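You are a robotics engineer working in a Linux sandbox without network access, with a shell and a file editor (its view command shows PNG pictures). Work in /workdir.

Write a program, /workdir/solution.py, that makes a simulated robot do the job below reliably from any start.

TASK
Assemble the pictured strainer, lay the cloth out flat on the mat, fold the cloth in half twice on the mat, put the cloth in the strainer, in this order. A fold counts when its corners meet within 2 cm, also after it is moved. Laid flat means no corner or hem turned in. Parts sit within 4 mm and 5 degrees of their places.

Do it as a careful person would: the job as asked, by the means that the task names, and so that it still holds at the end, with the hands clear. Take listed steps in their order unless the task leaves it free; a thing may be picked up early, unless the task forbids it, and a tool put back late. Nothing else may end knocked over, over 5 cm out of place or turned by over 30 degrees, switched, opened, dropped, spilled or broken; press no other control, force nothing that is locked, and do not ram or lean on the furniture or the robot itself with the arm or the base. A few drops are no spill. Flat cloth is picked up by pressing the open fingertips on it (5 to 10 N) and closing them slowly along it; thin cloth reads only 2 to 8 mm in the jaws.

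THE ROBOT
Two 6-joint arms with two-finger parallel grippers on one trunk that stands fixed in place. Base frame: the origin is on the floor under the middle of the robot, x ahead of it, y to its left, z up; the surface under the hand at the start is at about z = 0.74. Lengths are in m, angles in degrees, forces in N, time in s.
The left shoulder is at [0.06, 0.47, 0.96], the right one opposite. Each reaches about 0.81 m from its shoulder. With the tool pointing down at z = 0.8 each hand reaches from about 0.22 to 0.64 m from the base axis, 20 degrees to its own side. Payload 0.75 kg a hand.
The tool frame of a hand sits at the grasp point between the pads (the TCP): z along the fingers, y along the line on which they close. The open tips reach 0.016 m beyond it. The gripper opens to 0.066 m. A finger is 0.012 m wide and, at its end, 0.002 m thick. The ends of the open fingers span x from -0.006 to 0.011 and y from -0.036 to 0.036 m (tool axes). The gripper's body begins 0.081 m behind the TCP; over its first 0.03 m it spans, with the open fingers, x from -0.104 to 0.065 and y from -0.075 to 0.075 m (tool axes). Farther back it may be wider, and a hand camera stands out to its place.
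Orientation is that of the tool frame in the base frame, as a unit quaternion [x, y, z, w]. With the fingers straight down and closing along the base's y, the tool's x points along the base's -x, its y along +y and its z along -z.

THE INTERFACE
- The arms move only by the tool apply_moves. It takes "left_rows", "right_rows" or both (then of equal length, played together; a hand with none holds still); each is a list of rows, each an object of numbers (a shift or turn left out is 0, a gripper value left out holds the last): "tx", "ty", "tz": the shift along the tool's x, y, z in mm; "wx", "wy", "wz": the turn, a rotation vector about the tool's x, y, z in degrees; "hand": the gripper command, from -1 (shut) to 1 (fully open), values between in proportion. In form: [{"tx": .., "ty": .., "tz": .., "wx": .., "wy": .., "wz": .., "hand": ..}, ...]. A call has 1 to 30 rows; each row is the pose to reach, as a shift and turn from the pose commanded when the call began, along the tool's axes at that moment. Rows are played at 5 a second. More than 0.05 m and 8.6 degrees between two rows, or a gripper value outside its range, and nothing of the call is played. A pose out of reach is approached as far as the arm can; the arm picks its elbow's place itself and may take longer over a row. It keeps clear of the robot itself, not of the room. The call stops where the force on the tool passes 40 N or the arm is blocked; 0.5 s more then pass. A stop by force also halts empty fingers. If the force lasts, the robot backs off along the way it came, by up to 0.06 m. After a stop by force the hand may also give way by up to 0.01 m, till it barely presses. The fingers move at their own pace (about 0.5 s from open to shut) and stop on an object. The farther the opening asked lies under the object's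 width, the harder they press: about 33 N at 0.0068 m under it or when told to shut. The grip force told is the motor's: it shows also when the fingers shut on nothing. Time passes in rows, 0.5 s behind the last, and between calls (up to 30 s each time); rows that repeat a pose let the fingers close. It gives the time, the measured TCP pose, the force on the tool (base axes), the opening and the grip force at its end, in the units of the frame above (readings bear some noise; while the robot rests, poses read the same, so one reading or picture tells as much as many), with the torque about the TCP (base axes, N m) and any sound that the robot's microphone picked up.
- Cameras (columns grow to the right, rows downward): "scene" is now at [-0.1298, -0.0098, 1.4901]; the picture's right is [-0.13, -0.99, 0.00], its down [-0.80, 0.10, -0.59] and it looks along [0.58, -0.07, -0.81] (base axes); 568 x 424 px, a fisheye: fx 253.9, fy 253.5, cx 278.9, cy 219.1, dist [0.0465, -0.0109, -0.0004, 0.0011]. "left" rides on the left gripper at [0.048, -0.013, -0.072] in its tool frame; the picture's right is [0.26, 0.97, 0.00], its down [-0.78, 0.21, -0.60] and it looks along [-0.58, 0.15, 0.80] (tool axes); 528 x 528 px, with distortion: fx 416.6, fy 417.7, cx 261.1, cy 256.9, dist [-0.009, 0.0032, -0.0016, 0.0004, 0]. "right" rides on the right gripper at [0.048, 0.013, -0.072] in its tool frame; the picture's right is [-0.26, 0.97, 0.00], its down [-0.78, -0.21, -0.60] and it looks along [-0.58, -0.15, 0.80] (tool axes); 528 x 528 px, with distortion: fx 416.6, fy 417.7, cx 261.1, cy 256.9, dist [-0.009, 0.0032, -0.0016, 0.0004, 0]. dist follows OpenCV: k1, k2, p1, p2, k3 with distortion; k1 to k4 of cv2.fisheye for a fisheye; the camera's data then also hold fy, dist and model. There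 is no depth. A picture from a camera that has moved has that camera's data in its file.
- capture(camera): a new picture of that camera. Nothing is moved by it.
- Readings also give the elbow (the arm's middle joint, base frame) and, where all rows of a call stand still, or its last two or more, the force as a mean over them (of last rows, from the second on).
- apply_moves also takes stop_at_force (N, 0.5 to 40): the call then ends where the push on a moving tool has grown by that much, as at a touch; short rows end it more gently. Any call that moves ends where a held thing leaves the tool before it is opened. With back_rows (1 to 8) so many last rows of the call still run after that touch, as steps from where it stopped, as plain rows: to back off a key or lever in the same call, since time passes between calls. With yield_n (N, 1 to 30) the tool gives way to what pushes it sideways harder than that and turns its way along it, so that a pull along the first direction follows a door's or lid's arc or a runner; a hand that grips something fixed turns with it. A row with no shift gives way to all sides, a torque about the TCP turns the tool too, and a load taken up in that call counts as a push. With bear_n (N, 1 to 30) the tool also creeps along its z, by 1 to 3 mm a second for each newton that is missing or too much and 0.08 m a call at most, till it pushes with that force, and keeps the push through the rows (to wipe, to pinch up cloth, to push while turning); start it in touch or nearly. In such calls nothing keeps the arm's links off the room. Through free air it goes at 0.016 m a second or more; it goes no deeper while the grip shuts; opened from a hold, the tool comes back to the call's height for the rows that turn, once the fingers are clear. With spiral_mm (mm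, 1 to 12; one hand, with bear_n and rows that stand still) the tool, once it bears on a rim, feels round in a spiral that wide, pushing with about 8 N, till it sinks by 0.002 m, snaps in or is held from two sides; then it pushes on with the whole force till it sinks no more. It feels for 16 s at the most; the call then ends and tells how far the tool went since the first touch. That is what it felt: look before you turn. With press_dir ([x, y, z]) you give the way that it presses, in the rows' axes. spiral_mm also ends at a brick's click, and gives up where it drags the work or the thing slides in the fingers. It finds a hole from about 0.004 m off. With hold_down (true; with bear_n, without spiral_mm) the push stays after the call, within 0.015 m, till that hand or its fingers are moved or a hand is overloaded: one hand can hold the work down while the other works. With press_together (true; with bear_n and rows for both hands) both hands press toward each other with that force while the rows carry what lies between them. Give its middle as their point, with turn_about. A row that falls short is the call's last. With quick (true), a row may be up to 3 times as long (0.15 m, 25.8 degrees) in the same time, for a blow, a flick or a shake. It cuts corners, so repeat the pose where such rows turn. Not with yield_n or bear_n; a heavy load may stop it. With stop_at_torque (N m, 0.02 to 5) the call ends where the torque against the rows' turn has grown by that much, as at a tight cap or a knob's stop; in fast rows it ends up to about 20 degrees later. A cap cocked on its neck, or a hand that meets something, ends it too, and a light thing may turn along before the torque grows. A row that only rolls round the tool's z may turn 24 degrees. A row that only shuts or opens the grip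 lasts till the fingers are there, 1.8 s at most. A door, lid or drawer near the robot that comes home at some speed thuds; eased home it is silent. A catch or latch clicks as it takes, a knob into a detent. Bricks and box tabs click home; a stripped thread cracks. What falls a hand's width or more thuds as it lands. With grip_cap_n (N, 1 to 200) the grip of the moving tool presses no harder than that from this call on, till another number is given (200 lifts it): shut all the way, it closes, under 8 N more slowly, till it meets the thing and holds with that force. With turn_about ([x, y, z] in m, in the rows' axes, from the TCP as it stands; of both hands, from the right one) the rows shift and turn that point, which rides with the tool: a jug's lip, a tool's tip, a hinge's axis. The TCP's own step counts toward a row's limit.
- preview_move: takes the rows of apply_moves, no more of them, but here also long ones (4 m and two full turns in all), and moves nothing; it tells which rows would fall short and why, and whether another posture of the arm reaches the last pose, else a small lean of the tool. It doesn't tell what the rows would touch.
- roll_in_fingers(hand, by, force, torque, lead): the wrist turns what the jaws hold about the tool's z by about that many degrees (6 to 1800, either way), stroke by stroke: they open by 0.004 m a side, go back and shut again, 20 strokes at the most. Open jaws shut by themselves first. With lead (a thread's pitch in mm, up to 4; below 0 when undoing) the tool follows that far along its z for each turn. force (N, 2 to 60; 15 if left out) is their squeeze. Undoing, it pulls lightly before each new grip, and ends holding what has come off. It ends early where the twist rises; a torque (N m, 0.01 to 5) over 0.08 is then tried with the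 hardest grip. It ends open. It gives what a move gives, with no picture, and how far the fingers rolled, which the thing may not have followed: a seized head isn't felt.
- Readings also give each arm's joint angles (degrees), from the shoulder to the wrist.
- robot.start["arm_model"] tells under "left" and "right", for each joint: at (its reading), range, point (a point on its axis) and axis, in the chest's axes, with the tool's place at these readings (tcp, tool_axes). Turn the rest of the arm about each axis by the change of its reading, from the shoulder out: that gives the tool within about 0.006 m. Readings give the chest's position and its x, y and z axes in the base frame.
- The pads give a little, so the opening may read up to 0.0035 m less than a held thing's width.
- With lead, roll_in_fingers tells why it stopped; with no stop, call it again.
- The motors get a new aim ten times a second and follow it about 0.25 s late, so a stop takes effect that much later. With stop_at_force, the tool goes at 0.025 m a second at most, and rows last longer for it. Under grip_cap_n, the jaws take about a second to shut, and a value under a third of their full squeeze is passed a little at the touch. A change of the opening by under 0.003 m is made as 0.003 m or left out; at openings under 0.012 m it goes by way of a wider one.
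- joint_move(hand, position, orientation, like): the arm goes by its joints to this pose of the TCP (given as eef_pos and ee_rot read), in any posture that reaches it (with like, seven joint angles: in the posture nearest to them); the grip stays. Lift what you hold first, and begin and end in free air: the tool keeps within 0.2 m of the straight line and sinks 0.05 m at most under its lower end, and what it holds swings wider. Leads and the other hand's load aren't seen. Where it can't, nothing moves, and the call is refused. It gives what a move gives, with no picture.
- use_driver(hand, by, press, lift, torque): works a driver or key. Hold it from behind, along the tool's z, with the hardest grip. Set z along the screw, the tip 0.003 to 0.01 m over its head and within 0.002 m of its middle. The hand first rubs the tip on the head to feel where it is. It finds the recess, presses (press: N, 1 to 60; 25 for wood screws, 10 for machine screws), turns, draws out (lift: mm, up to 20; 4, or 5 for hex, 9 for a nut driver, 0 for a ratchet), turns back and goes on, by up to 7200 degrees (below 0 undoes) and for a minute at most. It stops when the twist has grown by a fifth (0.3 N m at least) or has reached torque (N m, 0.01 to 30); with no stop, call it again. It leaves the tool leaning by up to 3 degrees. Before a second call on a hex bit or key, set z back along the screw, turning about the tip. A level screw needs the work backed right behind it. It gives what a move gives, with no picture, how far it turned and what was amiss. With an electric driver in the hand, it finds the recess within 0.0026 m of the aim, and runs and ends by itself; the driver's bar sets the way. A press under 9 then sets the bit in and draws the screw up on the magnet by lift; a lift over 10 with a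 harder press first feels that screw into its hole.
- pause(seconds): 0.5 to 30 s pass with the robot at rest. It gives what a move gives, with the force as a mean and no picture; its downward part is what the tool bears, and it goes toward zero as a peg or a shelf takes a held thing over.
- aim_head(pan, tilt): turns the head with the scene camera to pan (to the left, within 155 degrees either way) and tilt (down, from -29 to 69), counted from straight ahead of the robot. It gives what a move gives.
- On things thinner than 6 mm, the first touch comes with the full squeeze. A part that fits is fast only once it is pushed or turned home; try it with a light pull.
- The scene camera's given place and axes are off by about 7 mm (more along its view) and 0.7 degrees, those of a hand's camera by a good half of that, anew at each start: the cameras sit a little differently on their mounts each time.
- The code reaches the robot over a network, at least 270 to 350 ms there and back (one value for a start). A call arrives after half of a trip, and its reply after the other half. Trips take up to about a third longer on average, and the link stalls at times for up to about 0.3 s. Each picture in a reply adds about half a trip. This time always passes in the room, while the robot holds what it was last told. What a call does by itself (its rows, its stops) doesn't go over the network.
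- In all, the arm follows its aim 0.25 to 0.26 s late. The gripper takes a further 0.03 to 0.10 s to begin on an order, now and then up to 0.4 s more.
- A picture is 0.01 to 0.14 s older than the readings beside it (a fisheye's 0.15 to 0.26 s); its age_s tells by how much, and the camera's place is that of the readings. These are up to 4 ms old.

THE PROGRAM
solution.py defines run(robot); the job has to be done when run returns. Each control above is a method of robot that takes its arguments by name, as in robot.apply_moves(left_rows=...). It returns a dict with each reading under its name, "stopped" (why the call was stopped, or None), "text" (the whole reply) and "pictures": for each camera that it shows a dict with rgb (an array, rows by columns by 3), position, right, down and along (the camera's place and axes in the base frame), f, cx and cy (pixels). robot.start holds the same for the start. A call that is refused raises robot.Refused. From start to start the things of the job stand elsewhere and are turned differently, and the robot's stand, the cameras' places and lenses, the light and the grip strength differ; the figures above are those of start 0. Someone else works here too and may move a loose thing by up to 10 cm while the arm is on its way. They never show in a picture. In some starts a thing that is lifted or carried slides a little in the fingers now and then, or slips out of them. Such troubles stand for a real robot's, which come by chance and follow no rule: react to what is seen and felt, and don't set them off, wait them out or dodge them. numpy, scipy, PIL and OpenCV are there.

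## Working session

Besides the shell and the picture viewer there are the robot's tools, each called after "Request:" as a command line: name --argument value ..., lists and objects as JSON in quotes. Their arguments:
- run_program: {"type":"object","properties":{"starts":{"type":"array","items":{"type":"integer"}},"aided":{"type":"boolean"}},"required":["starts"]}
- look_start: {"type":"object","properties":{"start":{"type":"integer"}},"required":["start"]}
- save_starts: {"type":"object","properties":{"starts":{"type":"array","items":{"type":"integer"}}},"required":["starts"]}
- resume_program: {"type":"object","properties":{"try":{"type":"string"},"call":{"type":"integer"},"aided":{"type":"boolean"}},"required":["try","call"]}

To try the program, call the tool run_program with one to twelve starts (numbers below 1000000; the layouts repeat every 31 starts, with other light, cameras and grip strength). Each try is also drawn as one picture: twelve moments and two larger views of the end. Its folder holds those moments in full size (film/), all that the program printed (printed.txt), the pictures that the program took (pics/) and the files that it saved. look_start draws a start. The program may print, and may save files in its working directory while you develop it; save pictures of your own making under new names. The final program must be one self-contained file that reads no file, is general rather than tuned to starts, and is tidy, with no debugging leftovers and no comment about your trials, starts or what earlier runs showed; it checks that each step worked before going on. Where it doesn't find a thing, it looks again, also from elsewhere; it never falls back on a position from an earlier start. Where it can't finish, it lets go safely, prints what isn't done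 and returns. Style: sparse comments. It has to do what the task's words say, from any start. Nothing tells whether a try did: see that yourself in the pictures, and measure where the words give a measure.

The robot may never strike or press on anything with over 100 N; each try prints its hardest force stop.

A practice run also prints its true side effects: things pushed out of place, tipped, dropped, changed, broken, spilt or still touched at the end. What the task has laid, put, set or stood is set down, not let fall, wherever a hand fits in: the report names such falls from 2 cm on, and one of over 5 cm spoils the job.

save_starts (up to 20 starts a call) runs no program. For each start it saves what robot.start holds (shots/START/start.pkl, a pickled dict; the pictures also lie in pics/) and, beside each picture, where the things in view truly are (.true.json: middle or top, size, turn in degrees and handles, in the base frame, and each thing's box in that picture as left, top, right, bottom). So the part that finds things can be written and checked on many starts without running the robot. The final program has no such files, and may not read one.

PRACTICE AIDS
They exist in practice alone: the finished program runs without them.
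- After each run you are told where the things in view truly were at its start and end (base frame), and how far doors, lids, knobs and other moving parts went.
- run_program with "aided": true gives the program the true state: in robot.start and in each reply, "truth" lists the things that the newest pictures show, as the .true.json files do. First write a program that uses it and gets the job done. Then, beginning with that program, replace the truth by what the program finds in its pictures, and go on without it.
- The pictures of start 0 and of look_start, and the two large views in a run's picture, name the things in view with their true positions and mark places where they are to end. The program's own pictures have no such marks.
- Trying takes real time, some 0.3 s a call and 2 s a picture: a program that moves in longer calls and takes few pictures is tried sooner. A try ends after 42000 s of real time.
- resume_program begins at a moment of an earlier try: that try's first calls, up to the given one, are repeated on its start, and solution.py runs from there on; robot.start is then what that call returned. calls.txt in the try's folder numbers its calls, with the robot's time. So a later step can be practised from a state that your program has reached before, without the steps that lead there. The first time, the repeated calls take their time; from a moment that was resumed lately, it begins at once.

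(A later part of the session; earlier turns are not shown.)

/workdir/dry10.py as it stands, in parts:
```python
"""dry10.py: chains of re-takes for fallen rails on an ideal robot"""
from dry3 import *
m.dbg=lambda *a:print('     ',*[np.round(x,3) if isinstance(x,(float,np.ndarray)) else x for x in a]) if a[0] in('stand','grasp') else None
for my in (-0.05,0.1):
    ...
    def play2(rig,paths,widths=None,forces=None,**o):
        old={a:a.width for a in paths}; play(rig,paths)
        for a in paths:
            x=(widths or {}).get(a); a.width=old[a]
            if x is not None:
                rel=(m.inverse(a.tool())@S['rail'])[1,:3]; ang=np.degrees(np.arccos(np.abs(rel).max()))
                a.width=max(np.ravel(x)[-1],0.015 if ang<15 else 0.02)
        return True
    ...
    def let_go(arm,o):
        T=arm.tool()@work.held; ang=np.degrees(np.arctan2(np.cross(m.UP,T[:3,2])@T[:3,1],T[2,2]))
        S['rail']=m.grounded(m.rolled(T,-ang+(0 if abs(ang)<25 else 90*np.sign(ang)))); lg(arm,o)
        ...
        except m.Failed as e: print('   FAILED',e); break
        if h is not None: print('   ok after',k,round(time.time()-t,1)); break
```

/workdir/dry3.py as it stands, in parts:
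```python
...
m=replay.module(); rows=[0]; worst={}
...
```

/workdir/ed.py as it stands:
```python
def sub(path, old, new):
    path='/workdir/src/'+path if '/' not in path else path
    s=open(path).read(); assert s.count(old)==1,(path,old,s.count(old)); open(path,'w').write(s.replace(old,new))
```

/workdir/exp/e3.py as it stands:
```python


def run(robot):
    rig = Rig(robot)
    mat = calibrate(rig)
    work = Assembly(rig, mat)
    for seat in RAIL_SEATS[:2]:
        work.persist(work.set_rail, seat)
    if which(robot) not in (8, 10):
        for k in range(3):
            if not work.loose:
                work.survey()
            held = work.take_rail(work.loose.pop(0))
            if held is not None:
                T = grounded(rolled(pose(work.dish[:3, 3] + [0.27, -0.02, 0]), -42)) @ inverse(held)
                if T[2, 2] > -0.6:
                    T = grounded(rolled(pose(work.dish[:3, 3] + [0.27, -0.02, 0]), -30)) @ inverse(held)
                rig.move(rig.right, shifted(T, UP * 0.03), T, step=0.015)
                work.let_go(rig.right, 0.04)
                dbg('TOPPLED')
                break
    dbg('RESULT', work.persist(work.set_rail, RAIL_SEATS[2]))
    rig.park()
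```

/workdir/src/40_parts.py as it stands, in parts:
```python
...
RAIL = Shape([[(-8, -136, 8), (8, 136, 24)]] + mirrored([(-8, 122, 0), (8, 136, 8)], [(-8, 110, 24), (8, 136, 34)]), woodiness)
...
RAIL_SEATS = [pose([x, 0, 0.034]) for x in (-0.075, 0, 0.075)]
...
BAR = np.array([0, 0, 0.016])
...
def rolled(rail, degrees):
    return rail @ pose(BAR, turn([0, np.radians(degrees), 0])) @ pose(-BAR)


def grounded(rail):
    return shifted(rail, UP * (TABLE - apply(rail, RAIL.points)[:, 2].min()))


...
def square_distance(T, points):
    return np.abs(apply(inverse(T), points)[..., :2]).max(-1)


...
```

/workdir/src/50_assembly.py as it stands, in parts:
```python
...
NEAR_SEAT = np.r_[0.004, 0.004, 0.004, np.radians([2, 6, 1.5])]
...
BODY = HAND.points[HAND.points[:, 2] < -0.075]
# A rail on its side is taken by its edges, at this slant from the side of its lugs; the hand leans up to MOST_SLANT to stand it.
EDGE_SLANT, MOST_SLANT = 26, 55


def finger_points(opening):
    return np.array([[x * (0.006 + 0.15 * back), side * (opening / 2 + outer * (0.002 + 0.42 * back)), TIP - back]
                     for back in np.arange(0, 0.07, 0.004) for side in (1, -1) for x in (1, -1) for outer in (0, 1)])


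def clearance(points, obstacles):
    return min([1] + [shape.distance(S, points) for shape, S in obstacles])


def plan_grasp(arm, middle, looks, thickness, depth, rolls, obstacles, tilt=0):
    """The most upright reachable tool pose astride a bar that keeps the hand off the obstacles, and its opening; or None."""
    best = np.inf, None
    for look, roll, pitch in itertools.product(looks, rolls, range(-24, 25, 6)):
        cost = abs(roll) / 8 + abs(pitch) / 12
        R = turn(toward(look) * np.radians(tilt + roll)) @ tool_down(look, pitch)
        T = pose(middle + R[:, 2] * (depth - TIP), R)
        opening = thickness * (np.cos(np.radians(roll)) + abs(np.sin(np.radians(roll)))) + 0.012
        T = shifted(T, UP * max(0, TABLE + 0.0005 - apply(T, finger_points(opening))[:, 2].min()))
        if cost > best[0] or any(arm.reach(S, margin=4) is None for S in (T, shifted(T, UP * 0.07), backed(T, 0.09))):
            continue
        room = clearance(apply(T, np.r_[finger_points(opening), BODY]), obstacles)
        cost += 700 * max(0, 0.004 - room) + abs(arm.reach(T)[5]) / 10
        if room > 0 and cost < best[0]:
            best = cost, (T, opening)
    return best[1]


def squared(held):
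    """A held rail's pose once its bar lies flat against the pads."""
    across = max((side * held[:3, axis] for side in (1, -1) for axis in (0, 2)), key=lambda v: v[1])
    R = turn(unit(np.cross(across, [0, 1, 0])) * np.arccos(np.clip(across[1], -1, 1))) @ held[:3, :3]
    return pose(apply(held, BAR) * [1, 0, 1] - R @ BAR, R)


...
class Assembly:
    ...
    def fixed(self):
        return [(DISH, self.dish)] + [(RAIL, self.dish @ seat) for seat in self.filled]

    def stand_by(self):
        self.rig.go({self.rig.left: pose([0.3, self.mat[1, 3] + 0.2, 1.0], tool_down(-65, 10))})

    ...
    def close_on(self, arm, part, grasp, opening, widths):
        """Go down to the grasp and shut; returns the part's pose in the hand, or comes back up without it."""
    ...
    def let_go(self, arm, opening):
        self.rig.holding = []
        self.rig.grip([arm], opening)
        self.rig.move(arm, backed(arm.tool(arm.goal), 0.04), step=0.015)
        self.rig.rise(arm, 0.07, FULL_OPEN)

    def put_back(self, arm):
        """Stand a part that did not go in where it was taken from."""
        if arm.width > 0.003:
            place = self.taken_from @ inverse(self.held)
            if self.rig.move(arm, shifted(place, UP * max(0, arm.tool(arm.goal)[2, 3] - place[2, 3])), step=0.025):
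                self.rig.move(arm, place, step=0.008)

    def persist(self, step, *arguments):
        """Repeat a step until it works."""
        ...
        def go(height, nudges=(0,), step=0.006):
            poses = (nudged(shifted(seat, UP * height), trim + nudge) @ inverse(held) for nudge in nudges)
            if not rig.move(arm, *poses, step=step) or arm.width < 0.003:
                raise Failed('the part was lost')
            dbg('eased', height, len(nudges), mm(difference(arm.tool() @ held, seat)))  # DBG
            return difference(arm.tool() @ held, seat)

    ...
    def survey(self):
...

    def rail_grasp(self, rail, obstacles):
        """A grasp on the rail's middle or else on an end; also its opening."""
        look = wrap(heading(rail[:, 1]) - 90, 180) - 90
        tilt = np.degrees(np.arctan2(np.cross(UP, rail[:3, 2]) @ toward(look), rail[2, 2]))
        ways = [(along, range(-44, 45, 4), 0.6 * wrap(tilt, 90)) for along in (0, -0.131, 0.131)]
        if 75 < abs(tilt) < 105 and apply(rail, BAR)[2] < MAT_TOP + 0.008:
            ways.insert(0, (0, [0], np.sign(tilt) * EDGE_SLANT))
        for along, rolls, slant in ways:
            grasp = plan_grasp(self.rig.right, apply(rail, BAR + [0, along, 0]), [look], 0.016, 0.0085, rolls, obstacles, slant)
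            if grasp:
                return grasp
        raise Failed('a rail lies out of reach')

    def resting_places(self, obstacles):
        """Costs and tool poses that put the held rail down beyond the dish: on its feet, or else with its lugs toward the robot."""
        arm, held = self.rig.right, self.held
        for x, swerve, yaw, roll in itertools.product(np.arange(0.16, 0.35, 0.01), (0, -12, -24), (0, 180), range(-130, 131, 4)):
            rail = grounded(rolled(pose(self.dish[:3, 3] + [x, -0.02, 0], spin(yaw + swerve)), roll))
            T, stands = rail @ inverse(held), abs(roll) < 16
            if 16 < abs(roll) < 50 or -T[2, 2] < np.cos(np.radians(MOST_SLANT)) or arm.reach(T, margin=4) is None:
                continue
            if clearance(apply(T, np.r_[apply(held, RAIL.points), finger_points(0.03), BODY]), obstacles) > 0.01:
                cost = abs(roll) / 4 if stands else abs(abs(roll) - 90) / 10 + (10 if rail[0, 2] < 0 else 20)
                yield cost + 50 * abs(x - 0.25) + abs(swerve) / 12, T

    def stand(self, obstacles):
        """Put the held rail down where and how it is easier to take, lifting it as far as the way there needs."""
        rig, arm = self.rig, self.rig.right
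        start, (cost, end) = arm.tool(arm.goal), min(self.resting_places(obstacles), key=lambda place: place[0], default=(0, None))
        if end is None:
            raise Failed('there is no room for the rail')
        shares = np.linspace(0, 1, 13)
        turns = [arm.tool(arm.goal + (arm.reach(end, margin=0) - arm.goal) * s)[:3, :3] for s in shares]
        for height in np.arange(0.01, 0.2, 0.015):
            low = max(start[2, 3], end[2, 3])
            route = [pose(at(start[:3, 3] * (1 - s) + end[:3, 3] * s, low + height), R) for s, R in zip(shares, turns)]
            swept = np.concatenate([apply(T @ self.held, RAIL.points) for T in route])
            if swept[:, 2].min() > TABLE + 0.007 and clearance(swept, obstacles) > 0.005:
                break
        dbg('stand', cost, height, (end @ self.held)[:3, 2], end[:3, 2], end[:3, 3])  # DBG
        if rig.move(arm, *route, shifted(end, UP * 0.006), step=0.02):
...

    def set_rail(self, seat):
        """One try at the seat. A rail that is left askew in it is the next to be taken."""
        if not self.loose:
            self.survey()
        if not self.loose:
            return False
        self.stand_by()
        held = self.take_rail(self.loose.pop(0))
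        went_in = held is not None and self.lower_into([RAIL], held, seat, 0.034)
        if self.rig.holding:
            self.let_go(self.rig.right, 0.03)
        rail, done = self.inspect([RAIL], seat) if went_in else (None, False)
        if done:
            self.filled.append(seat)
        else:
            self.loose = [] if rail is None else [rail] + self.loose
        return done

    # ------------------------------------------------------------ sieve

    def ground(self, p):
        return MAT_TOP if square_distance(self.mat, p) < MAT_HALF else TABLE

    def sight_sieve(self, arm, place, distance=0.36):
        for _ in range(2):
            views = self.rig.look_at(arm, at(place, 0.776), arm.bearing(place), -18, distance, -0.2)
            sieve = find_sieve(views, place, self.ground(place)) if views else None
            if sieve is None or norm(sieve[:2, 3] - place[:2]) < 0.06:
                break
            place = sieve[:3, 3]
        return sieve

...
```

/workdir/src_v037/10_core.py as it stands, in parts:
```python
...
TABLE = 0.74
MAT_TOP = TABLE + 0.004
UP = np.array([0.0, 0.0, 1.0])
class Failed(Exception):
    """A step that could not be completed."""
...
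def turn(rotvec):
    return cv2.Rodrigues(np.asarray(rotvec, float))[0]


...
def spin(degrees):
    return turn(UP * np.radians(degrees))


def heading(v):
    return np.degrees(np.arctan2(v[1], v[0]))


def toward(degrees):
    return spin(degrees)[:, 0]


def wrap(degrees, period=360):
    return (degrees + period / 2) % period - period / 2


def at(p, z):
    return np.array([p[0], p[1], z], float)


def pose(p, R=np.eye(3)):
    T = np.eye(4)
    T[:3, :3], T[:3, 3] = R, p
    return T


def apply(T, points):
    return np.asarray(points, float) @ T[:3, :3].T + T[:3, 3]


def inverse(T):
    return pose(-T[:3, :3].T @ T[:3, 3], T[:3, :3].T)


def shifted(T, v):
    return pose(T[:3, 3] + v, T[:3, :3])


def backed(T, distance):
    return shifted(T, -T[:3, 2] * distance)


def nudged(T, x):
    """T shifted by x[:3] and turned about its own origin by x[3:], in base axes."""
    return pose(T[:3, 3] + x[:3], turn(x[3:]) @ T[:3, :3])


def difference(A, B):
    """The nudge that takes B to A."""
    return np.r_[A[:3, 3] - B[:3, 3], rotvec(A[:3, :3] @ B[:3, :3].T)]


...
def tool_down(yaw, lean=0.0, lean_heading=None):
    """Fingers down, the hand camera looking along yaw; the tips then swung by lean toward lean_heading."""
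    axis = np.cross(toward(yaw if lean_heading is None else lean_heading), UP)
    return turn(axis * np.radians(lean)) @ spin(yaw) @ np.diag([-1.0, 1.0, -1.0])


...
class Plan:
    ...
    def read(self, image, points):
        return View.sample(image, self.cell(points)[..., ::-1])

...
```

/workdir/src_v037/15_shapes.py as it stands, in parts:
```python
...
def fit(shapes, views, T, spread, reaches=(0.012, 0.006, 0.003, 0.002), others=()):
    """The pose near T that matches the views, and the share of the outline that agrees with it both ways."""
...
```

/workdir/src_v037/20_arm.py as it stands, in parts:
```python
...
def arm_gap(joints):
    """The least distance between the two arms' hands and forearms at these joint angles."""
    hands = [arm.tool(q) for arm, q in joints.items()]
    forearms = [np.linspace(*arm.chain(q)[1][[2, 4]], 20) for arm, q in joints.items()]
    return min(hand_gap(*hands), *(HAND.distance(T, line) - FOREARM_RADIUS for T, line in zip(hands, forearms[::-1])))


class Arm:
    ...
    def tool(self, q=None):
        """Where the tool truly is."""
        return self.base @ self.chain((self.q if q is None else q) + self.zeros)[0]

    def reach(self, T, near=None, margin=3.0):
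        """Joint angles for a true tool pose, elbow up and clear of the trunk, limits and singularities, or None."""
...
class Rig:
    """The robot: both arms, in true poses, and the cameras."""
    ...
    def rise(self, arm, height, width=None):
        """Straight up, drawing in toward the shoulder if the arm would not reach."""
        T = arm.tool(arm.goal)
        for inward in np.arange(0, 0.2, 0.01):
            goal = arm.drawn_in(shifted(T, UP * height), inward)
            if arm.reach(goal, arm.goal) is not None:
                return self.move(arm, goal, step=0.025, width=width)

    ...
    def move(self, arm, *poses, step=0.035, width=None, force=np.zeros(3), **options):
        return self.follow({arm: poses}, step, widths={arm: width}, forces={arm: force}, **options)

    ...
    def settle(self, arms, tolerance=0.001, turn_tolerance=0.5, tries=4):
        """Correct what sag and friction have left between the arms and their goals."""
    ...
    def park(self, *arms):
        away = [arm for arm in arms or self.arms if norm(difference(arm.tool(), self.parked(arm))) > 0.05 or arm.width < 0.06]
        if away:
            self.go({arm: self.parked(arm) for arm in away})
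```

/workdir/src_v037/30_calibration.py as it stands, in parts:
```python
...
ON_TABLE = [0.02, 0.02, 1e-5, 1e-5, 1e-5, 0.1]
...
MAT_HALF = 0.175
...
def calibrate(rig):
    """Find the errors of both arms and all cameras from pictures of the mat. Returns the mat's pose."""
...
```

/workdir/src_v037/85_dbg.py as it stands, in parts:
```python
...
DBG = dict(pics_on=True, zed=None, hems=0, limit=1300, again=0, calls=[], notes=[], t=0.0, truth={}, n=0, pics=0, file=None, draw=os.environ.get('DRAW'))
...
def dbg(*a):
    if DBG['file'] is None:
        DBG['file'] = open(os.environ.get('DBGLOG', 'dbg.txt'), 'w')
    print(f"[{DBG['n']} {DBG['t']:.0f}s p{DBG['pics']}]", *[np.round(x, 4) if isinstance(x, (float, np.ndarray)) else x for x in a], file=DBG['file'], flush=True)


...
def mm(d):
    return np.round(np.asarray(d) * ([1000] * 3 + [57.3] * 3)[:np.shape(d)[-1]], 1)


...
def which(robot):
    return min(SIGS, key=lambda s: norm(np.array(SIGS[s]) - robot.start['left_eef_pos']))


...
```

```bash
cd /workdir; for s in 5 1 3 12; do echo == $s; sed -n '/TOPPLED/,$p' runs/038_start$s/dbg.txt | grep -E "TOPPLED|\] rail |grasp|gripped|stand|stood|STOP|RESULT|Failed|\] dish" | cut -c1-150 | sed 's/\[{.name.*//' | head -34; done
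```

```text
== 5
[129 230s p32] TOPPLED
[134 240s p34] dish 0.83210576 1.0 [ 0.3974 -0.3815  0.74  ] -0.4891 
[138 251s p36] rail 0.95435244 0.9313 [ 0.6663 -0.3991  0.748 ] 0.0963 [-1.     -0.0017 -0.    ]
[141 262s p37] rail again 1.0 [-1.2 -0.6 -0.   0.  -0.   0.2]
[141 262s p37] grasp [ 0.6618 -0.3998  0.7619] [ 0.4384  0.0026 -0.8988] 0.028
[144 267s p37] at grasp [ 0.5  1.5  1.3  0.  -0.1  0.2] 0.0282 0.028
[145 268s p37] gripped 0.0173 [ 3.8  1.3  4.2 -0.1 -0.5  0.2]
[145 268s p37] stand 5.0 0.1 [ 0.1699 -0.0361  0.9848] [ 0.7859 -0.1668 -0.5954] [ 0.6596 -0.399   0.7598]
[150 284s p37] stood 0.015 [ 4.1 -0.5  8.6 -0.2 -1.   0.1]
[160 299s p40] dish 0.8570774 0.9921 [ 0.3868 -0.3814  0.74  ] -0.6306 
[164 310s p42] rail 0.9997617 0.9495 [ 0.6696 -0.3988  0.756 ] -11.8438 [-0.  0.  1.]
[167 321s p43] rail again 1.0 [-0.8  0.3 -0.  -0.  -0.   0.1]
[167 321s p43] grasp [ 0.6679 -0.3983  0.7634] [ 0.1363 -0.0283 -0.9903] 0.0301
[170 326s p43] at grasp [ 0.5  0.5 -0.3  0.  -0.1 -0. ] 0.0301 0.0301
[171 327s p43] gripped 0.015 [ 1.3  0.2 -0.1  0.  -0.1 -0.1]
[193 359s p47] RESULT True
== 1
[121 199s p30] TOPPLED
[126 208s p32] dish 0.8329088 0.9242 [ 0.4004 -0.2258  0.74  ] -0.1286 
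[130 219s p34] rail 0.9574661 0.9098 [ 0.6591 -0.2475  0.748 ] -0.4729 [-1.      0.0083 -0.    ]
[133 230s p35] rail again 1.0 [-0.7  1.2 -0.   0.  -0.   0.2]
[133 230s p35] grasp [ 0.6551 -0.2463  0.7619] [ 0.4384 -0.0023 -0.8988] 0.028
[138 237s p35] at grasp [-1.2 -0.8  0.2  0.2  0.3 -0. ] 0.0281 0.028
[139 238s p35] gripped 0.0 [ 0.4 -1.  -0.2 -0.1  0.2  0. ]
[147 250s p37] dish 0.83693486 0.9706 [ 0.4003 -0.2256  0.74  ] -0.155 
[151 262s p39] rail 0.95800126 0.9065 [ 0.6905 -0.1954  0.748 ] -1.2878 [-0.9997  0.0225 -0.    ]
[154 272s p40] rail again 0.9524 [-0.3  0.  -0.   0.  -0.   0.2]
[154 272s p40] grasp [ 0.6871 -0.1977  0.7629] [ 0.4228  0.3009 -0.8548] 0.028
[158 278s p40] at grasp [ 0.7  0.1  0.4 -0.   0.1 -0.3] 0.0281 0.028
[159 279s p40] gripped 0.0163 [ 3.3  1.5  3.5  0.6 -0.6 -0.5]
[159 279s p40] stand 10.8 0.025 [-0.9903  0.     -0.1392] [ 0.132   0.3171 -0.9392] [ 0.648  -0.2462  0.7667]
[161 286s p40] stood 0.0152 [-0.6  0.2  1.9 -0.   0.2  0.1]
[170 300s p43] dish 0.83140856 0.9692 [ 0.4001 -0.2255  0.74  ] -0.0748 
[174 311s p45] rail 0.9600505 0.9016 [ 0.6492 -0.2446  0.748 ] 0.5002 [-1.     -0.0087 -0.    ]
[177 321s p46] rail again 0.95 [-0.4  1.2 -0.   0.  -0.   0.2]
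[177 321s p46] grasp [ 0.6456 -0.2435  0.7619] [ 0.4383  0.0055 -0.8988] 0.028
[180 326s p46] at grasp [-0.1 -1.7  0.4  0.  -0.1 -0. ] 0.0281 0.028
[181 328s p46] gripped 0.0166 [ 3.5 -0.6  4.1  0.2 -0.5 -0.1]
[181 328s p46] stand 4.0 0.115 [ 0.1736 -0.      0.9848] [ 0.8033 -0.0015 -0.5955] [ 0.6623 -0.2449  0.76  ]
[182 332s p46] STOPPED stopped in row 5 (right hand): the held thing left the tool; the commanded pose is now the measured one
[182 332s p46] stood 0.0 [ -18.9   -1.1   87.2  114.2    0.4 -138.4]
[192 346s p49] dish 0.8301034 1.0 [ 0.4001 -0.2255  0.74  ] -0.0981 
[196 356s p51] rail 0.9600663 0.9147 [ 0.6803 -0.244   0.748 ] 5.7749 [-0.9949 -0.1006 -0.    ]
[199 367s p52] rail again 0.9565 [-0.2  0.8 -0.   0.  -0.   0.2]
[199 367s p52] grasp [ 0.6768 -0.2436  0.7619] [ 0.436   0.0457 -0.8988] 0.028
[205 375s p52] at grasp [0.1 0.4 0.2 0.2 0.1 0.2] 0.0278 0.028
[206 376s p52] gripped 0.0174 [ 2.5  0.6  3.1  0.3 -0.7  0.3]
[206 376s p52] stand 4.0 0.1 [ 0.1736 -0.      0.9848] [ 0.8018 -0.0066 -0.5975] [ 0.6635 -0.2458  0.7608]
[207 381s p52] STOPPED stopped in row 6 (right hand): the held thing left the tool; the commanded pose is now the measured one
[207 381s p52] stood 0.0 [  14.4   -0.2   94.8  109.4    4.4 -131.8]
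[217 395s p55] dish 0.8342346 0.9697 [ 0.4002 -0.2256  0.74  ] -0.0766 
== 3
[125 215s p32] TOPPLED
[130 224s p34] dish 0.8316557 1.0 [ 0.4052 -0.3768  0.74  ] -0.1401 
[134 235s p36] rail 0.9559856 0.8968 [ 0.6712 -0.3984  0.748 ] -0.6271 [-0.9999  0.0109 -0.    ]
[137 246s p37] rail again 1.0 [-1.4  1.4 -0.   0.  -0.   0.3]
[137 246s p37] grasp [ 0.6665 -0.397   0.7619] [ 0.4384 -0.0024 -0.8988] 0.028
[140 251s p37] at grasp [ 1.3  0.2  1.6  0.2 -0.5  0.1] 0.0281 0.028
[141 252s p37] gripped 0.0169 [ 3.3 -0.6  3.1 -0.2 -0.9  0.2]
[141 252s p37] stand 5.0 0.1 [ 0.1699 -0.0361  0.9848] [ 0.7827 -0.1657 -0.6   ] [ 0.6689 -0.3928  0.7601]
[146 269s p37] stood 0.015 [ 1.6 -0.6  8.7 -0.1 -0.6 -0.2]
[156 284s p40] dish 0.8329196 1.0 [ 0.3942 -0.3767  0.74  ] -0.3769 
[160 295s p42] rail 0.95817876 0.9741 [ 0.6978 -0.4003  0.748 ] -11.853 [ 0.9787 -0.2054 -0.    ]
[163 306s p43] rail again 1.0 [-1.1  0.8 -0.   0.  -0.  -0. ]
[163 306s p43] grasp [ 0.6947 -0.3991  0.7608] [ 0.2697 -0.0568 -0.9613] 0.0318
[166 311s p43] at grasp [-0.1 -0.2  0.8  0.1 -0.3  0.2] 0.032 0.0318
[167 312s p43] gripped 0.0151 [ 3.3  0.6  4.6  0.3 -0.9  0.4]
[167 312s p43] stand 10.0 0.04 [-1.  0.  0.] [-0.     -0.0088 -1.    ] [ 0.6442 -0.398   0.7644]
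[172 328s p43] stood 0.015 [-0.8  0.1  1.8  0.1  0.1 -0. ]
[182 342s p46] dish 0.8335357 1.0 [ 0.3942 -0.3768  0.74  ] -0.3548 
[186 352s p48] rail 0.95919716 0.936 [ 0.6454 -0.3987  0.748 ] 0.1247 [-1.     -0.0022 -0.    ]
[189 364s p49] rail again 1.0 [-1.1  1.5 -0.   0.  -0.   0.3]
[189 364s p49] grasp [ 0.641  -0.3973  0.7619] [ 0.4384  0.0033 -0.8988] 0.028
[195 372s p49] at grasp [ 0.7  0.9  0.   0.1 -0.   0.2] 0.0278 0.028
[196 373s p49] gripped 0.0172 [ 3.8  1.1  2.4  0.3 -0.5  0. ]
[196 373s p49] stand 5.0 0.1 [ 0.1699 -0.0361  0.9848] [ 0.7853 -0.1715 -0.5948] [ 0.6583 -0.3945  0.7595]
[201 390s p49] stood 0.015 [ 3.3 -0.5  8.3  0.3 -0.9 -0.1]
[211 405s p52] dish 0.85221946 1.0 [ 0.385  -0.3772  0.74  ] -0.4881 
[215 416s p54] rail 0.9507686 0.9145 [ 0.6912 -0.4023  0.748 ] -12.3928 [ 0.9767 -0.2146  0.    ]
[218 427s p55] rail again 0.9778 [-0.6  1.2 -0.   0.  -0.  -0.1]
[218 427s p55] grasp [ 0.6889 -0.4015  0.7603] [ 0.2245  0.0573 -0.9728] 0.031
[222 433s p55] at grasp [ 0.1  0.6  0.5 -0.  -0.  -0.1] 0.0309 0.031
[223 434s p55] gripped 0.015 [ 2.3  0.7  2.3 -0.2 -0.6 -0.1]
[223 434s p55] stand 10.0 0.04 [-1.  0.  0.] [-0.     -0.1039 -0.9946] [ 0.635  -0.3975  0.7622]
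[227 450s p55] stood 0.0149 [ 0.4  0.2 -1.2  0.1  0.1  0. ]
[236 463s p58] dish 0.8535511 1.0 [ 0.3849 -0.3772  0.74  ] -0.4888 
== 12
[118 193s p32] TOPPLED
[123 202s p34] dish 0.8490829 0.931 [ 0.4047 -0.2747  0.74  ] 0.517 
[127 212s p36] rail 0.9566368 0.8705 [ 0.6739 -0.2986  0.748 ] -0.1199 [-1.      0.0021 -0.    ]
[130 222s p37] rail again 0.7619 [-1.7  5.6 -0.   0.  -0.   0.5]
[130 222s p37] grasp [ 0.6689 -0.2932  0.7619] [ 0.4384  0.0032 -0.8988] 0.028
[133 227s p37] at grasp [ 1.  -0.4  1.2 -0.2 -0.2  0. ] 0.0281 0.028
[134 228s p37] gripped 0.0 [ 2.8  0.4  3.6  0.1 -0.4 -0.1]
[142 239s p39] dish 0.8499941 0.9348 [ 0.4047 -0.2751  0.74  ] 0.5818 
[146 249s p41] rail 0.96147484 0.8667 [ 0.6955 -0.2974  0.7477] 7.2098 [-0.9905 -0.1253  0.0564]
[149 260s p42] rail again 0.5333 [-2.3  5.3 -0.   0.  -0.   0.4]
[149 260s p42] grasp [ 0.6899 -0.2926  0.7619] [ 0.4345  0.0578 -0.8988] 0.028
[155 267s p42] at grasp [ 0.5  0.7 -0.3  0.  -0.1  0.1] 0.0281 0.028
[156 268s p42] gripped 0.0 [ 2.6  0.6  1.9  0.2 -0.2  0.1]
[164 279s p44] dish 0.84665394 0.9348 [ 0.4044 -0.2747  0.74  ] 0.5969 
[168 290s p46] rail 0.9657994 0.843 [ 0.7146 -0.2928  0.748 ] 14.9964 [-0.9659 -0.2588 -0.    ]
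[171 300s p47] rail again 0.6522 [-2.9  5.8 -0.   0.  -0.   0.5]
[171 300s p47] grasp [ 0.7083 -0.2881  0.7635] [ 0.4524  0.1255 -0.8829] 0.0336
[176 306s p47] at grasp [-1.  -1.2 -0.  -0.2 -0.  -0. ] 0.034 0.0336
[177 307s p47] gripped 0.0 [ 0.9 -1.   2.2 -0.2 -0.2  0. ]
[185 318s p49] dish 0.84847265 0.9792 [ 0.4045 -0.2748  0.74  ] 0.537 
[189 329s p51] rail 0.9639188 0.8305 [ 0.726  -0.2898  0.748 ] 19.9985 [-0.9397 -0.342  -0.    ]
[192 339s p52] rail again 0.6271 [-4.9  6.8 -0.   0.  -0.   0.7]
[192 339s p52] grasp [ 0.7174 -0.2846  0.7641] [ 0.4959  0.1869 -0.848 ] 0.034
[197 345s p52] at grasp [ 0.5  0.5  0.3  0.3  0.1 -0. ] 0.034 0.034
[198 346s p52] gripped 0.0 [ 1.   1.7  1.1  0.5 -0.1  0.3]
[206 358s p54] dish 0.84698033 0.9783 [ 0.4047 -0.275   0.74  ] 0.5899 
[210 368s p56] rail 0.95443815 0.8007 [ 0.7371 -0.2848  0.748 ] 24.982 [-0.9064 -0.4223 -0.    ]
[213 378s p57] rail again 0.5862 [-6.   7.2 -0.   0.  -0.   0.8]
[213 378s p57] grasp [ 0.7273 -0.2797  0.7647] [ 0.5291  0.2561 -0.809 ] 0.0343
[219 385s p57] at grasp [ 0.2 -0.6 -0.4  0.4  0.  -0.2] 0.034 0.0343
[220 386s p57] gripped 0.0 [ 0.4  0.7 -0.1  0.6 -0.  -0.1]
[228 397s p59] dish 0.8481458 0.9655 [ 0.4045 -0.2748  0.74  ] 0.5227 
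[232 408s p61] rail 0.9504489 0.7812 [ 0.7472 -0.2803  0.748 ] 20.2081 [-0.9384 -0.3454 -0.    ]
[235 418s p62] rail again 0.5763 [-6.1  8.4 -0.   0.  -0.   0.7]
```

```bash
cd /workdir && python3 - <<'E'
from ed import sub
old=open('src/50_assembly.py').read()
a=old.index('    def rail_grasp('); b=old.index('    def set_rail(')
new='''    def rail_grasp(self, rail, obstacles):
        """A grasp on the rail's middle or else on an end; also its opening."""
        look = wrap(heading(rail[:, 1]) - 90, 180) - 90
        tilt = np.degrees(np.arctan2(np.cross(UP, rail[:3, 2]) @ toward(look), rail[2, 2]))
        for along in (0, -0.131, 0.131):
            grasp = plan_grasp(self.rig.right, apply(rail, BAR + [0, along, 0]), [look], 0.016, 0.0085, range(-44, 45, 4), obstacles,
                               0.6 * wrap(tilt, 90))
            if grasp:
                return grasp
        raise Failed('a rail lies out of reach')

    def well_held(self):
        """Whether the rail is held from above by its middle. Caught by its edges, it may turn flat in the fingers at any time."""
        if self.rig.right.width < 0.0165:
            self.held = squared(self.held)
        return abs(self.held[1, 2]) < 0.42 and self.held[2, 2] < 0 and abs(self.held[0, 3]) < 0.06

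    def stand(self, obstacles):
        """Stand the held rail where the hand can take it from above, and return its pose there."""
        rig, arm = self.rig, self.rig.right
        start, carried = arm.tool(arm.goal), np.r_[apply(self.held, RAIL.points), finger_points(0.03), BODY]
        for x in sorted(np.arange(0.16, 0.35, 0.01), key=lambda x: abs(x - 0.25)):
            place = pose(self.dish[:3, 3] + [x, -0.02, 0], spin(0 if (start @ self.held)[1, 1] > 0 else 180))
            end = place @ inverse(self.held)
            if arm.reach(end) is not None and all(clearance(apply(backed(end, back), carried), obstacles) > 0.012 for back in (0, 0.03)):
                break
        else:
            raise Failed('there is no room for the rail')
        for height in np.arange(0.01, 0.1, 0.015):
            route = [pose(at(T[:3, 3], max(start[2, 3], end[2, 3]) + height), T[:3, :3]) for T in (start, end)]
            swept = (apply(nudged(route[0], difference(*route[::-1]) * s), carried) for s in np.linspace(0, 1, 12))
            if all(clearance(points, obstacles) > 0.004 for points in swept):
                break
        dbg('stand', height, end[:3, 2], end[:3, 3])  # DBG
        if rig.move(arm, *route, step=0.012) and not self.well_held():
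            rig.move(arm, place @ inverse(self.held), step=0.005)
            dbg('stood', arm.width, mm(difference(arm.tool(), end)))  # DBG
            self.let_go(arm, 0.032)
            return place

    def meeting(self, place):
        """Poses in which the left hand takes the rail by its top from the right one, and in which it stands it at the place."""
        left, right = self.rig.arms
        for along, roll, end, look, yaw in itertools.product((0.06, -0.06, 0.08, -0.08), (45, 60, 30, 80), (90, -90), (90, -90), (0, 180)):
            rail, grip = pose([0.42, 0, 0.93], turn([-np.radians(roll), 0, 0]) @ spin(end)), pose(BAR + [0, along, 0.0075], tool_down(look))
            giving, taking, standing = rail @ inverse(self.held), rail @ grip, place @ pose([0, 0, 0], spin(yaw)) @ grip
            joints = [arm.reach(T, margin=6) for arm, T in ((left, taking), (right, giving), (left, standing), (left, backed(taking, 0.09)))]
            if all(q is not None for q in joints) and abs(joints[0][5] - joints[2][5]) < 2.6 and arm_gap({left: joints[0], right: joints[1]}) > 0.01:
                dbg('meeting', along, roll, end, look, yaw)  # DBG
                return giving, grip, standing
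        raise Failed('the hands cannot pass the rail')

    def hand_over(self):
        """A rail that fell on its side is passed to the left hand, which stands it on the mat. Returns its pose there."""
        rig, (left, right) = self.rig, self.rig.arms
        place = pose([self.mat[0, 3] - 0.09, 0.6 * self.mat[1, 3], MAT_TOP])
        rig.park(left)
        if not (rig.rise(right, 0.09) and rig.move(right, pose(at(self.dish[:3, 3], 0.93), right.tool(right.goal)[:3, :3]))):
            return None
        self.well_held()
        giving, grip, standing = self.meeting(place)
        rig.go({right: giving}, None)
        rig.settle([right], 0.002, 1, 2)
        rail = right.tool() @ self.held
        rig.go({left: backed(rail @ grip, 0.09)})
        if right.width < 0.011 or self.close_on(left, rail, rail @ grip, 0.036, (0.011, 0.025)) is None:
            return self.put_back(right)
        self.let_go(right, 0.036)
        rig.holding, self.taken_from = [left], place
        rig.park(right)
        rig.go({left: shifted(standing, UP * 0.1)}, None)
        stood = rig.move(left, shifted(standing, UP * 0.012), step=0.02) and left.width > 0.011
        if stood:
            rig.settle([left], 0.0015, 0.7, 2)
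            rig.move(left, standing, step=0.005, force=-3 * UP)
        dbg('stood', stood, left.width, mm(difference(left.tool(), standing)))  # DBG
        self.let_go(left, 0.032)
        rig.park(left)
        return place if stood else None

    def take_rail(self, rail, anew=2):
        """Pick the rail up; returns its pose in the hand, or None. One that is badly held is put down and taken anew."""
        rig, arm = self.rig, self.rig.right
        obstacles = self.fixed() + [(RAIL, T) for T in self.loose]
        rig.go({arm: backed(self.rail_grasp(rail, obstacles)[0], 0.09)})
        if self.ground(apply(rail, BAR)) == TABLE:
            spread, least = (ON_TABLE, 0.4) if rail[2, 3] < MAT_TOP + 0.005 and np.abs(rail[2, :3]).max() > 0.99 else (NEAR_SEAT, 0.1)
            seen, agree = fit([RAIL], [rig.look(arm)], rail, spread, (0.008, 0.004, 0.002), obstacles)
            dbg('rail again', agree, mm(difference(seen, rail)))  # DBG
            self.doubts = self.doubts + 1 if agree < least else 0
            if self.doubts in (1, 2):
                return None
            rail = rail if self.doubts else seen
        grasp, opening = self.rail_grasp(rail, obstacles)
        dbg('grasp', grasp[:3, 3], grasp[:3, 2], opening)  # DBG
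        if self.close_on(arm, rail, grasp, opening, (0.011, 0.025)) is None:
            return None
        if not self.well_held():
            place = self.stand(obstacles) if self.held[2, 2] < -0.62 else self.hand_over()
            if place is not None or rig.stopped or not (rig.holding and self.well_held()):
                return self.take_rail(place, anew - 1) if place is not None and anew else None
        if rig.rise(arm, max(TABLE + 0.072 - (arm.tool(arm.goal) @ self.held)[2, 3], 0.035)) and self.well_held():
            return self.held

'''
open('src/50_assembly.py','w').write(old[:a]+new+old[b:])
sub('50_assembly.py','''# A rail on its side is taken by its edges, at this slant from the side of its lugs; the hand leans up to MOST_SLANT to stand it.
EDGE_SLANT, MOST_SLANT = 26, 55
''','')
sub('50_assembly.py','''        self.stand_by()
        held = self.take_rail(self.loose.pop(0))
        went_in =''','''        self.stand_by()
        held = self.take_rail(self.loose.pop(0))
        went_in =''')
sub('50_assembly.py','''        room = clearance(apply(T, np.r_[finger_points(opening), BODY]), obstacles)
''','''        room = clearance(apply(T, np.r_[finger_points(opening), BODY, BODY - [0, 0, 0.03]]), obstacles)
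''')
sub('50_assembly.py','''    # ------------------------------------------------------------ sieve

    def ground(self, p):
        return MAT_TOP if square_distance(self.mat, p) < MAT_HALF else TABLE

''','''    # ------------------------------------------------------------ sieve

''')
sub('50_assembly.py','''    def stand_by(self):''','''    def ground(self, p):
        return MAT_TOP if square_distance(self.mat, p) < MAT_HALF else TABLE

    def stand_by(self):''')
s=open('dry10.py').read()
s=s.replace("if a[0] in('stand','grasp')","if a[0] in('stand','grasp','meeting','NO WAY')")
s=s.replace("""        T=arm.tool()@work.held;""","""        if (arm.tool())[2,3]>0.88: return lg(arm,o)
        T=arm.tool()@work.held;""")
s=s.replace("rel=(m.inverse(a.tool())@S['rail'])[1,:3]; ang=np.degrees(np.arccos(np.abs(rel).max()))","rel=(m.inverse(a.tool())@S['rail'])[1,:3]; ang=np.degrees(np.arccos(np.abs(rel).max()))*(a.name=='right')")
s=s.replace("if h is not None: print('   ok after',k,round(time.time()-t,1)); break","if h is not None: print('   ok after',k,round(time.time()-t,1),worst, rig.move(rig.right,m.shifted(dish@m.RAIL_SEATS[2],m.UP*0.034)@m.inverse(h))); worst.clear(); break")
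open('dry10.py','w').write(s)
E
python3 build.py exp/e3.py; python3 dry10.py 2>&1 | cut -c1-150
```

```text
-0.05 0.71 90 0
      grasp [ 0.707 -0.38   0.762] [ 0.339  0.042 -0.94 ] 0.033
      meeting 0.06 45 90 -90 0
      grasp [ 0.37  -0.03   0.768] [ 0.  0. -1.] 0.028
   ok after 0 0.7 {'jump': np.float64(0.31323681576323725), 'gap': np.float64(0.028941477793192144)} True
-0.05 0.71 -90 0
      grasp [ 0.707 -0.38   0.762] [ 0.341 -0.03  -0.94 ] 0.033
      meeting 0.08 45 -90 90 0
      grasp [ 0.37  -0.03   0.768] [ 0.  0. -1.] 0.028
   ok after 0 1.0 {'jump': np.float64(0.32377525530973816), 'gap': np.float64(0.00999964325894695)} True
-0.05 0.56 90 0
      grasp [ 0.56  -0.38   0.756] [ 0.  0. -1.] 0.028
      meeting 0.06 45 90 -90 0
      grasp [ 0.37  -0.03   0.768] [ 0.  0. -1.] 0.028
   ok after 0 0.9 {'jump': np.float64(0.17174821253653727), 'gap': np.float64(0.011335848190847982)} True
-0.05 0.56 -90 0
      grasp [ 0.56  -0.38   0.756] [ 0.  0. -1.] 0.028
      meeting 0.06 45 -90 90 0
      grasp [ 0.37  -0.03   0.768] [ 0.  0. -1.] 0.028
   ok after 0 0.9 {'jump': np.float64(0.16738443327260205), 'gap': np.float64(0.011335852083029532)} True
-0.05 0.534 -28 0
      grasp [ 0.532 -0.512  0.765] [ 0.287  0.105 -0.952] 0.028
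      stand 0.025 [ 0.     0.105 -0.995] [ 0.648 -0.527  0.763]
      grasp [ 0.648 -0.395  0.764] [ 0.  0. -1.] 0.028
   ok after 0 2.3 {'jump': np.float64(0.3542780679463311), 'gap': np.float64(0.8071101754086466)} True
-0.05 0.62 180 0
      grasp [ 0.62  -0.38   0.766] [ 0.  0. -1.] 0.028
   FAILED the hands cannot pass the rail
-0.05 0.76 0 0
      grasp [ 0.755 -0.38   0.765] [ 0.642  0.034 -0.766] 0.035
      stand 0.01 [ 0.643  0.    -0.766] [ 0.663 -0.395  0.765]
      grasp [ 0.667 -0.395  0.763] [ 0.139  0.    -0.99 ] 0.03
   ok after 0 0.4 {'jump': np.float64(0.28213570023006884), 'gap': np.float64(0.7944623561227245)} True
-0.05 0.78 90 0
   FAILED a rail lies out of reach
-0.05 0.44 90 0.05
      grasp [ 0.44  -0.38   0.806] [ 0.  0. -1.] 0.028
      meeting 0.06 45 90 -90 0
      grasp [ 0.37  -0.03   0.768] [ 0.  0. -1.] 0.028
   ok after 0 0.9 {'jump': np.float64(0.17048005853940712), 'gap': np.float64(0.010606649460615568)} True
-0.05 0.44 -90 0.05
      grasp [ 0.44  -0.38   0.806] [ 0.  0. -1.] 0.028
      meeting 0.06 45 -90 90 0
      grasp [ 0.37  -0.03   0.768] [ 0.  0. -1.] 0.028
   ok after 0 0.9 {'jump': np.float64(0.17048005853940712), 'gap': np.float64(0.010606651628118857)} True
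-0.05 0.44 0 0.042
      grasp [ 0.44  -0.38   0.806] [ 0.  0. -1.] 0.028
   ok after 0 0.4 {'jump': np.float64(0.1871212998073573), 'gap': np.float64(0.8003732711946097)} True
0.1 0.71 90 0
      grasp [ 0.706 -0.231  0.765] [ 0.51   0.168 -0.843] 0.034
      meeting 0.06 45 90 90 180
      grasp [0.37  0.058 0.767] [-0.     0.208 -0.978] 0.028
   ok after 0 0.6 {'jump': np.float64(0.27265900387496433), 'gap': np.float64(0.04136802430280951)} True
0.1 0.71 -90 0
      grasp [ 0.706 -0.232  0.764] [ 0.472  0.269 -0.84 ] 0.034
      meeting 0.06 45 -90 90 0
      grasp [0.37  0.058 0.767] [-0.     0.208 -0.978] 0.028
   ok after 0 0.6 {'jump': np.float64(0.27813029864087735), 'gap': np.float64(0.01096595531835913)} True
0.1 0.56 90 0
      grasp [ 0.56  -0.23   0.756] [ 0.  0. -1.] 0.028
      meeting 0.06 45 90 90 180
      grasp [0.37  0.058 0.767] [-0.     0.208 -0.978] 0.028
   ok after 0 0.7 {'jump': np.float64(0.19832835258277948), 'gap': np.float64(0.011335848244660928)} True
0.1 0.56 -90 0
      grasp [ 0.56  -0.23   0.756] [ 0.  0. -1.] 0.028
      meeting 0.06 45 -90 90 0
      grasp [0.37  0.058 0.767] [-0.     0.208 -0.978] 0.028
   ok after 0 0.7 {'jump': np.float64(0.21018286340390047), 'gap': np.float64(0.01133585225065395)} True
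0.1 0.534 -28 0
      grasp [ 0.532 -0.362  0.765] [ 0.287  0.105 -0.952] 0.028
      stand 0.025 [ 0.     0.105 -0.995] [ 0.648 -0.377  0.763]
      grasp [ 0.646 -0.245  0.763] [ 0.208  0.    -0.978] 0.031
   ok after 0 2.1 {'jump': np.float64(0.27070760898195845), 'gap': np.float64(0.6600962218803229)} True
0.1 0.62 180 0
      grasp [ 0.619 -0.231  0.765] [ 0.069  0.105 -0.992] 0.029
      meeting 0.06 80 90 90 0
      grasp [0.37  0.058 0.767] [-0.     0.208 -0.978] 0.028
   ok after 0 0.7 {'jump': np.float64(0.3199491649448012), 'gap': np.float64(0.04752922830748683)} True
0.1 0.76 0 0
      grasp [ 0.762 -0.361  0.765] [ 0.694  0.036 -0.719] 0.035
      stand 0.01 [ 0.695  0.    -0.719] [ 0.673 -0.376  0.765]
      grasp [ 0.675 -0.246  0.763] [ 0.34   0.105 -0.935] 0.033
   ok after 0 0.5 {'jump': np.float64(0.3084683193272486), 'gap': np.float64(0.6700241702750473)} True
0.1 0.78 90 0
   FAILED a rail lies out of reach
0.1 0.44 90 0.05
      grasp [ 0.44  -0.23   0.806] [ 0.  0. -1.] 0.028
      meeting 0.06 45 90 90 180
      grasp [0.37  0.058 0.767] [-0.     0.208 -0.978] 0.028
   ok after 0 0.8 {'jump': np.float64(0.19832835258277948), 'gap': np.float64(0.010606655119057066)} True
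0.1 0.44 -90 0.05
      grasp [ 0.44  -0.23   0.806] [ 0.  0. -1.] 0.028
      meeting 0.06 45 -90 90 0
      grasp [0.37  0.058 0.767] [-0.     0.208 -0.978] 0.028
   ok after 0 0.8 {'jump': np.float64(0.21018286340390047), 'gap': np.float64(0.010606657155358891)} True
0.1 0.44 0 0.042
      grasp [ 0.44  -0.23   0.806] [ 0.  0. -1.] 0.028
   ok after 0 0.4 {'jump': np.float64(0.22029466776427897), 'gap': np.float64(0.6517485577373192)} True
```

```bash
cd /workdir && python3 - <<'E'
from ed import sub
sub('50_assembly.py','''            place = self.stand(obstacles) if self.held[2, 2] < -0.62 else self.hand_over()
            if place is not None or rig.stopped or not (rig.holding and self.well_held()):
                return self.take_rail(place, anew - 1) if place is not None and anew else None
        if rig.rise(arm, max(TABLE + 0.072 - (arm.tool(arm.goal) @ self.held)[2, 3], 0.035)) and self.well_held():
            return self.held
''','''            place = self.stand(obstacles) if -self.held[2, 2] > abs(self.held[1, 2]) - 0.05 else self.hand_over()
            if rig.stopped or not rig.holding:
                return self.take_rail(place, anew - 1) if place is not None and anew else None
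        if rig.rise(arm, max(TABLE + 0.072 - (arm.tool(arm.goal) @ self.held)[2, 3], 0.035)) and self.well_held():
            return self.held
''')
sub('50_assembly.py','''            return self.put_back(right)
''','''            self.put_back(right)
            return self.let_go(right, 0.03)
''')
sub('50_assembly.py','''        for along, roll, end, look, yaw in itertools.product((0.06, -0.06, 0.08, -0.08), (45, 60, 30, 80), (90, -90), (90, -90), (0, 180)):
            rail, grip = pose([0.42, 0, 0.93], turn([-np.radians(roll), 0, 0]) @ spin(end)), pose(BAR + [0, along, 0.0075], tool_down(look))
''','''        for (y, roll), along, end, look, yaw in itertools.product(((0, 45), (0, 60), (0, 30), (0, 85), (0.06, 85), (-0.06, 95)),
                                                                  (0.06, -0.06, 0.08, -0.08), (90, -90), (90, -90), (0, 180)):
            rail = pose([0.42, y, 0.93], turn([-np.radians(roll), 0, 0]) @ spin(end))
            grip = pose(BAR + [0, along, 0.0075], tool_down(look))
''')
E
cat > exp/e3.py <<'E'


def run(robot):
    rig = Rig(robot)
    mat = calibrate(rig)
    work = Assembly(rig, mat)
    work.persist(work.set_rail, RAIL_SEATS[0])
    usual = work.rail_grasp
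    work.rail_grasp = lambda rail, obstacles: (plan_grasp(rig.right, apply(rail, BAR + [0, -0.131, 0]), [-90 + heading(rail[:, 0])], 0.016, 0.0085, range(-44, 45, 4), obstacles)
                                               if abs(rail[1, 3] - first) < 0.008 else usual(rail, obstacles))
    first = work.loose[0][1, 3] if work.loose and which(robot) != 1 else 9
    work.set_rail(RAIL_SEATS[1])
    work.rail_grasp = usual
    if len(work.filled) < 2:
        work.persist(work.set_rail, RAIL_SEATS[1])
    for k in range(3):
        if not work.loose:
            work.survey()
        held = work.take_rail(work.loose.pop(0))
        if held is not None:
            T = grounded(rolled(pose(work.dish[:3, 3] + [0.28, -0.02, 0]), -42)) @ inverse(held)
            if T[2, 2] > -0.6:
                T = grounded(rolled(pose(work.dish[:3, 3] + [0.28, -0.02, 0]), -30)) @ inverse(held)
            rig.move(rig.right, shifted(T, UP * 0.03), T, step=0.015)
            work.let_go(rig.right, 0.04)
            dbg('TOPPLED')
            break
    DBG['limit'] = DBG['t'] + 200
    dbg('RESULT', work.persist(work.set_rail, RAIL_SEATS[2]))
    rig.park()
E
python3 build.py exp/e3.py; python3 dry10.py 2>&1 | grep -E -B3 "FAILED" | cut -c1-150
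```

```text
   ok after 0 2.2 {'jump': np.float64(0.3542780679463311), 'gap': np.float64(0.8071101754086466)} True
-0.05 0.62 180 0
      grasp [ 0.62  -0.38   0.766] [ 0.  0. -1.] 0.028
   FAILED the hands cannot pass the rail
--
      grasp [ 0.667 -0.395  0.763] [ 0.139  0.    -0.99 ] 0.03
   ok after 0 0.4 {'jump': np.float64(0.28213570023006884), 'gap': np.float64(0.7944623561227245)} True
-0.05 0.78 90 0
   FAILED a rail lies out of reach
--
      grasp [ 0.675 -0.246  0.763] [ 0.34   0.105 -0.935] 0.033
   ok after 0 0.5 {'jump': np.float64(0.3084683193272486), 'gap': np.float64(0.6700241702750473)} True
0.1 0.78 90 0
   FAILED a rail lies out of reach
```

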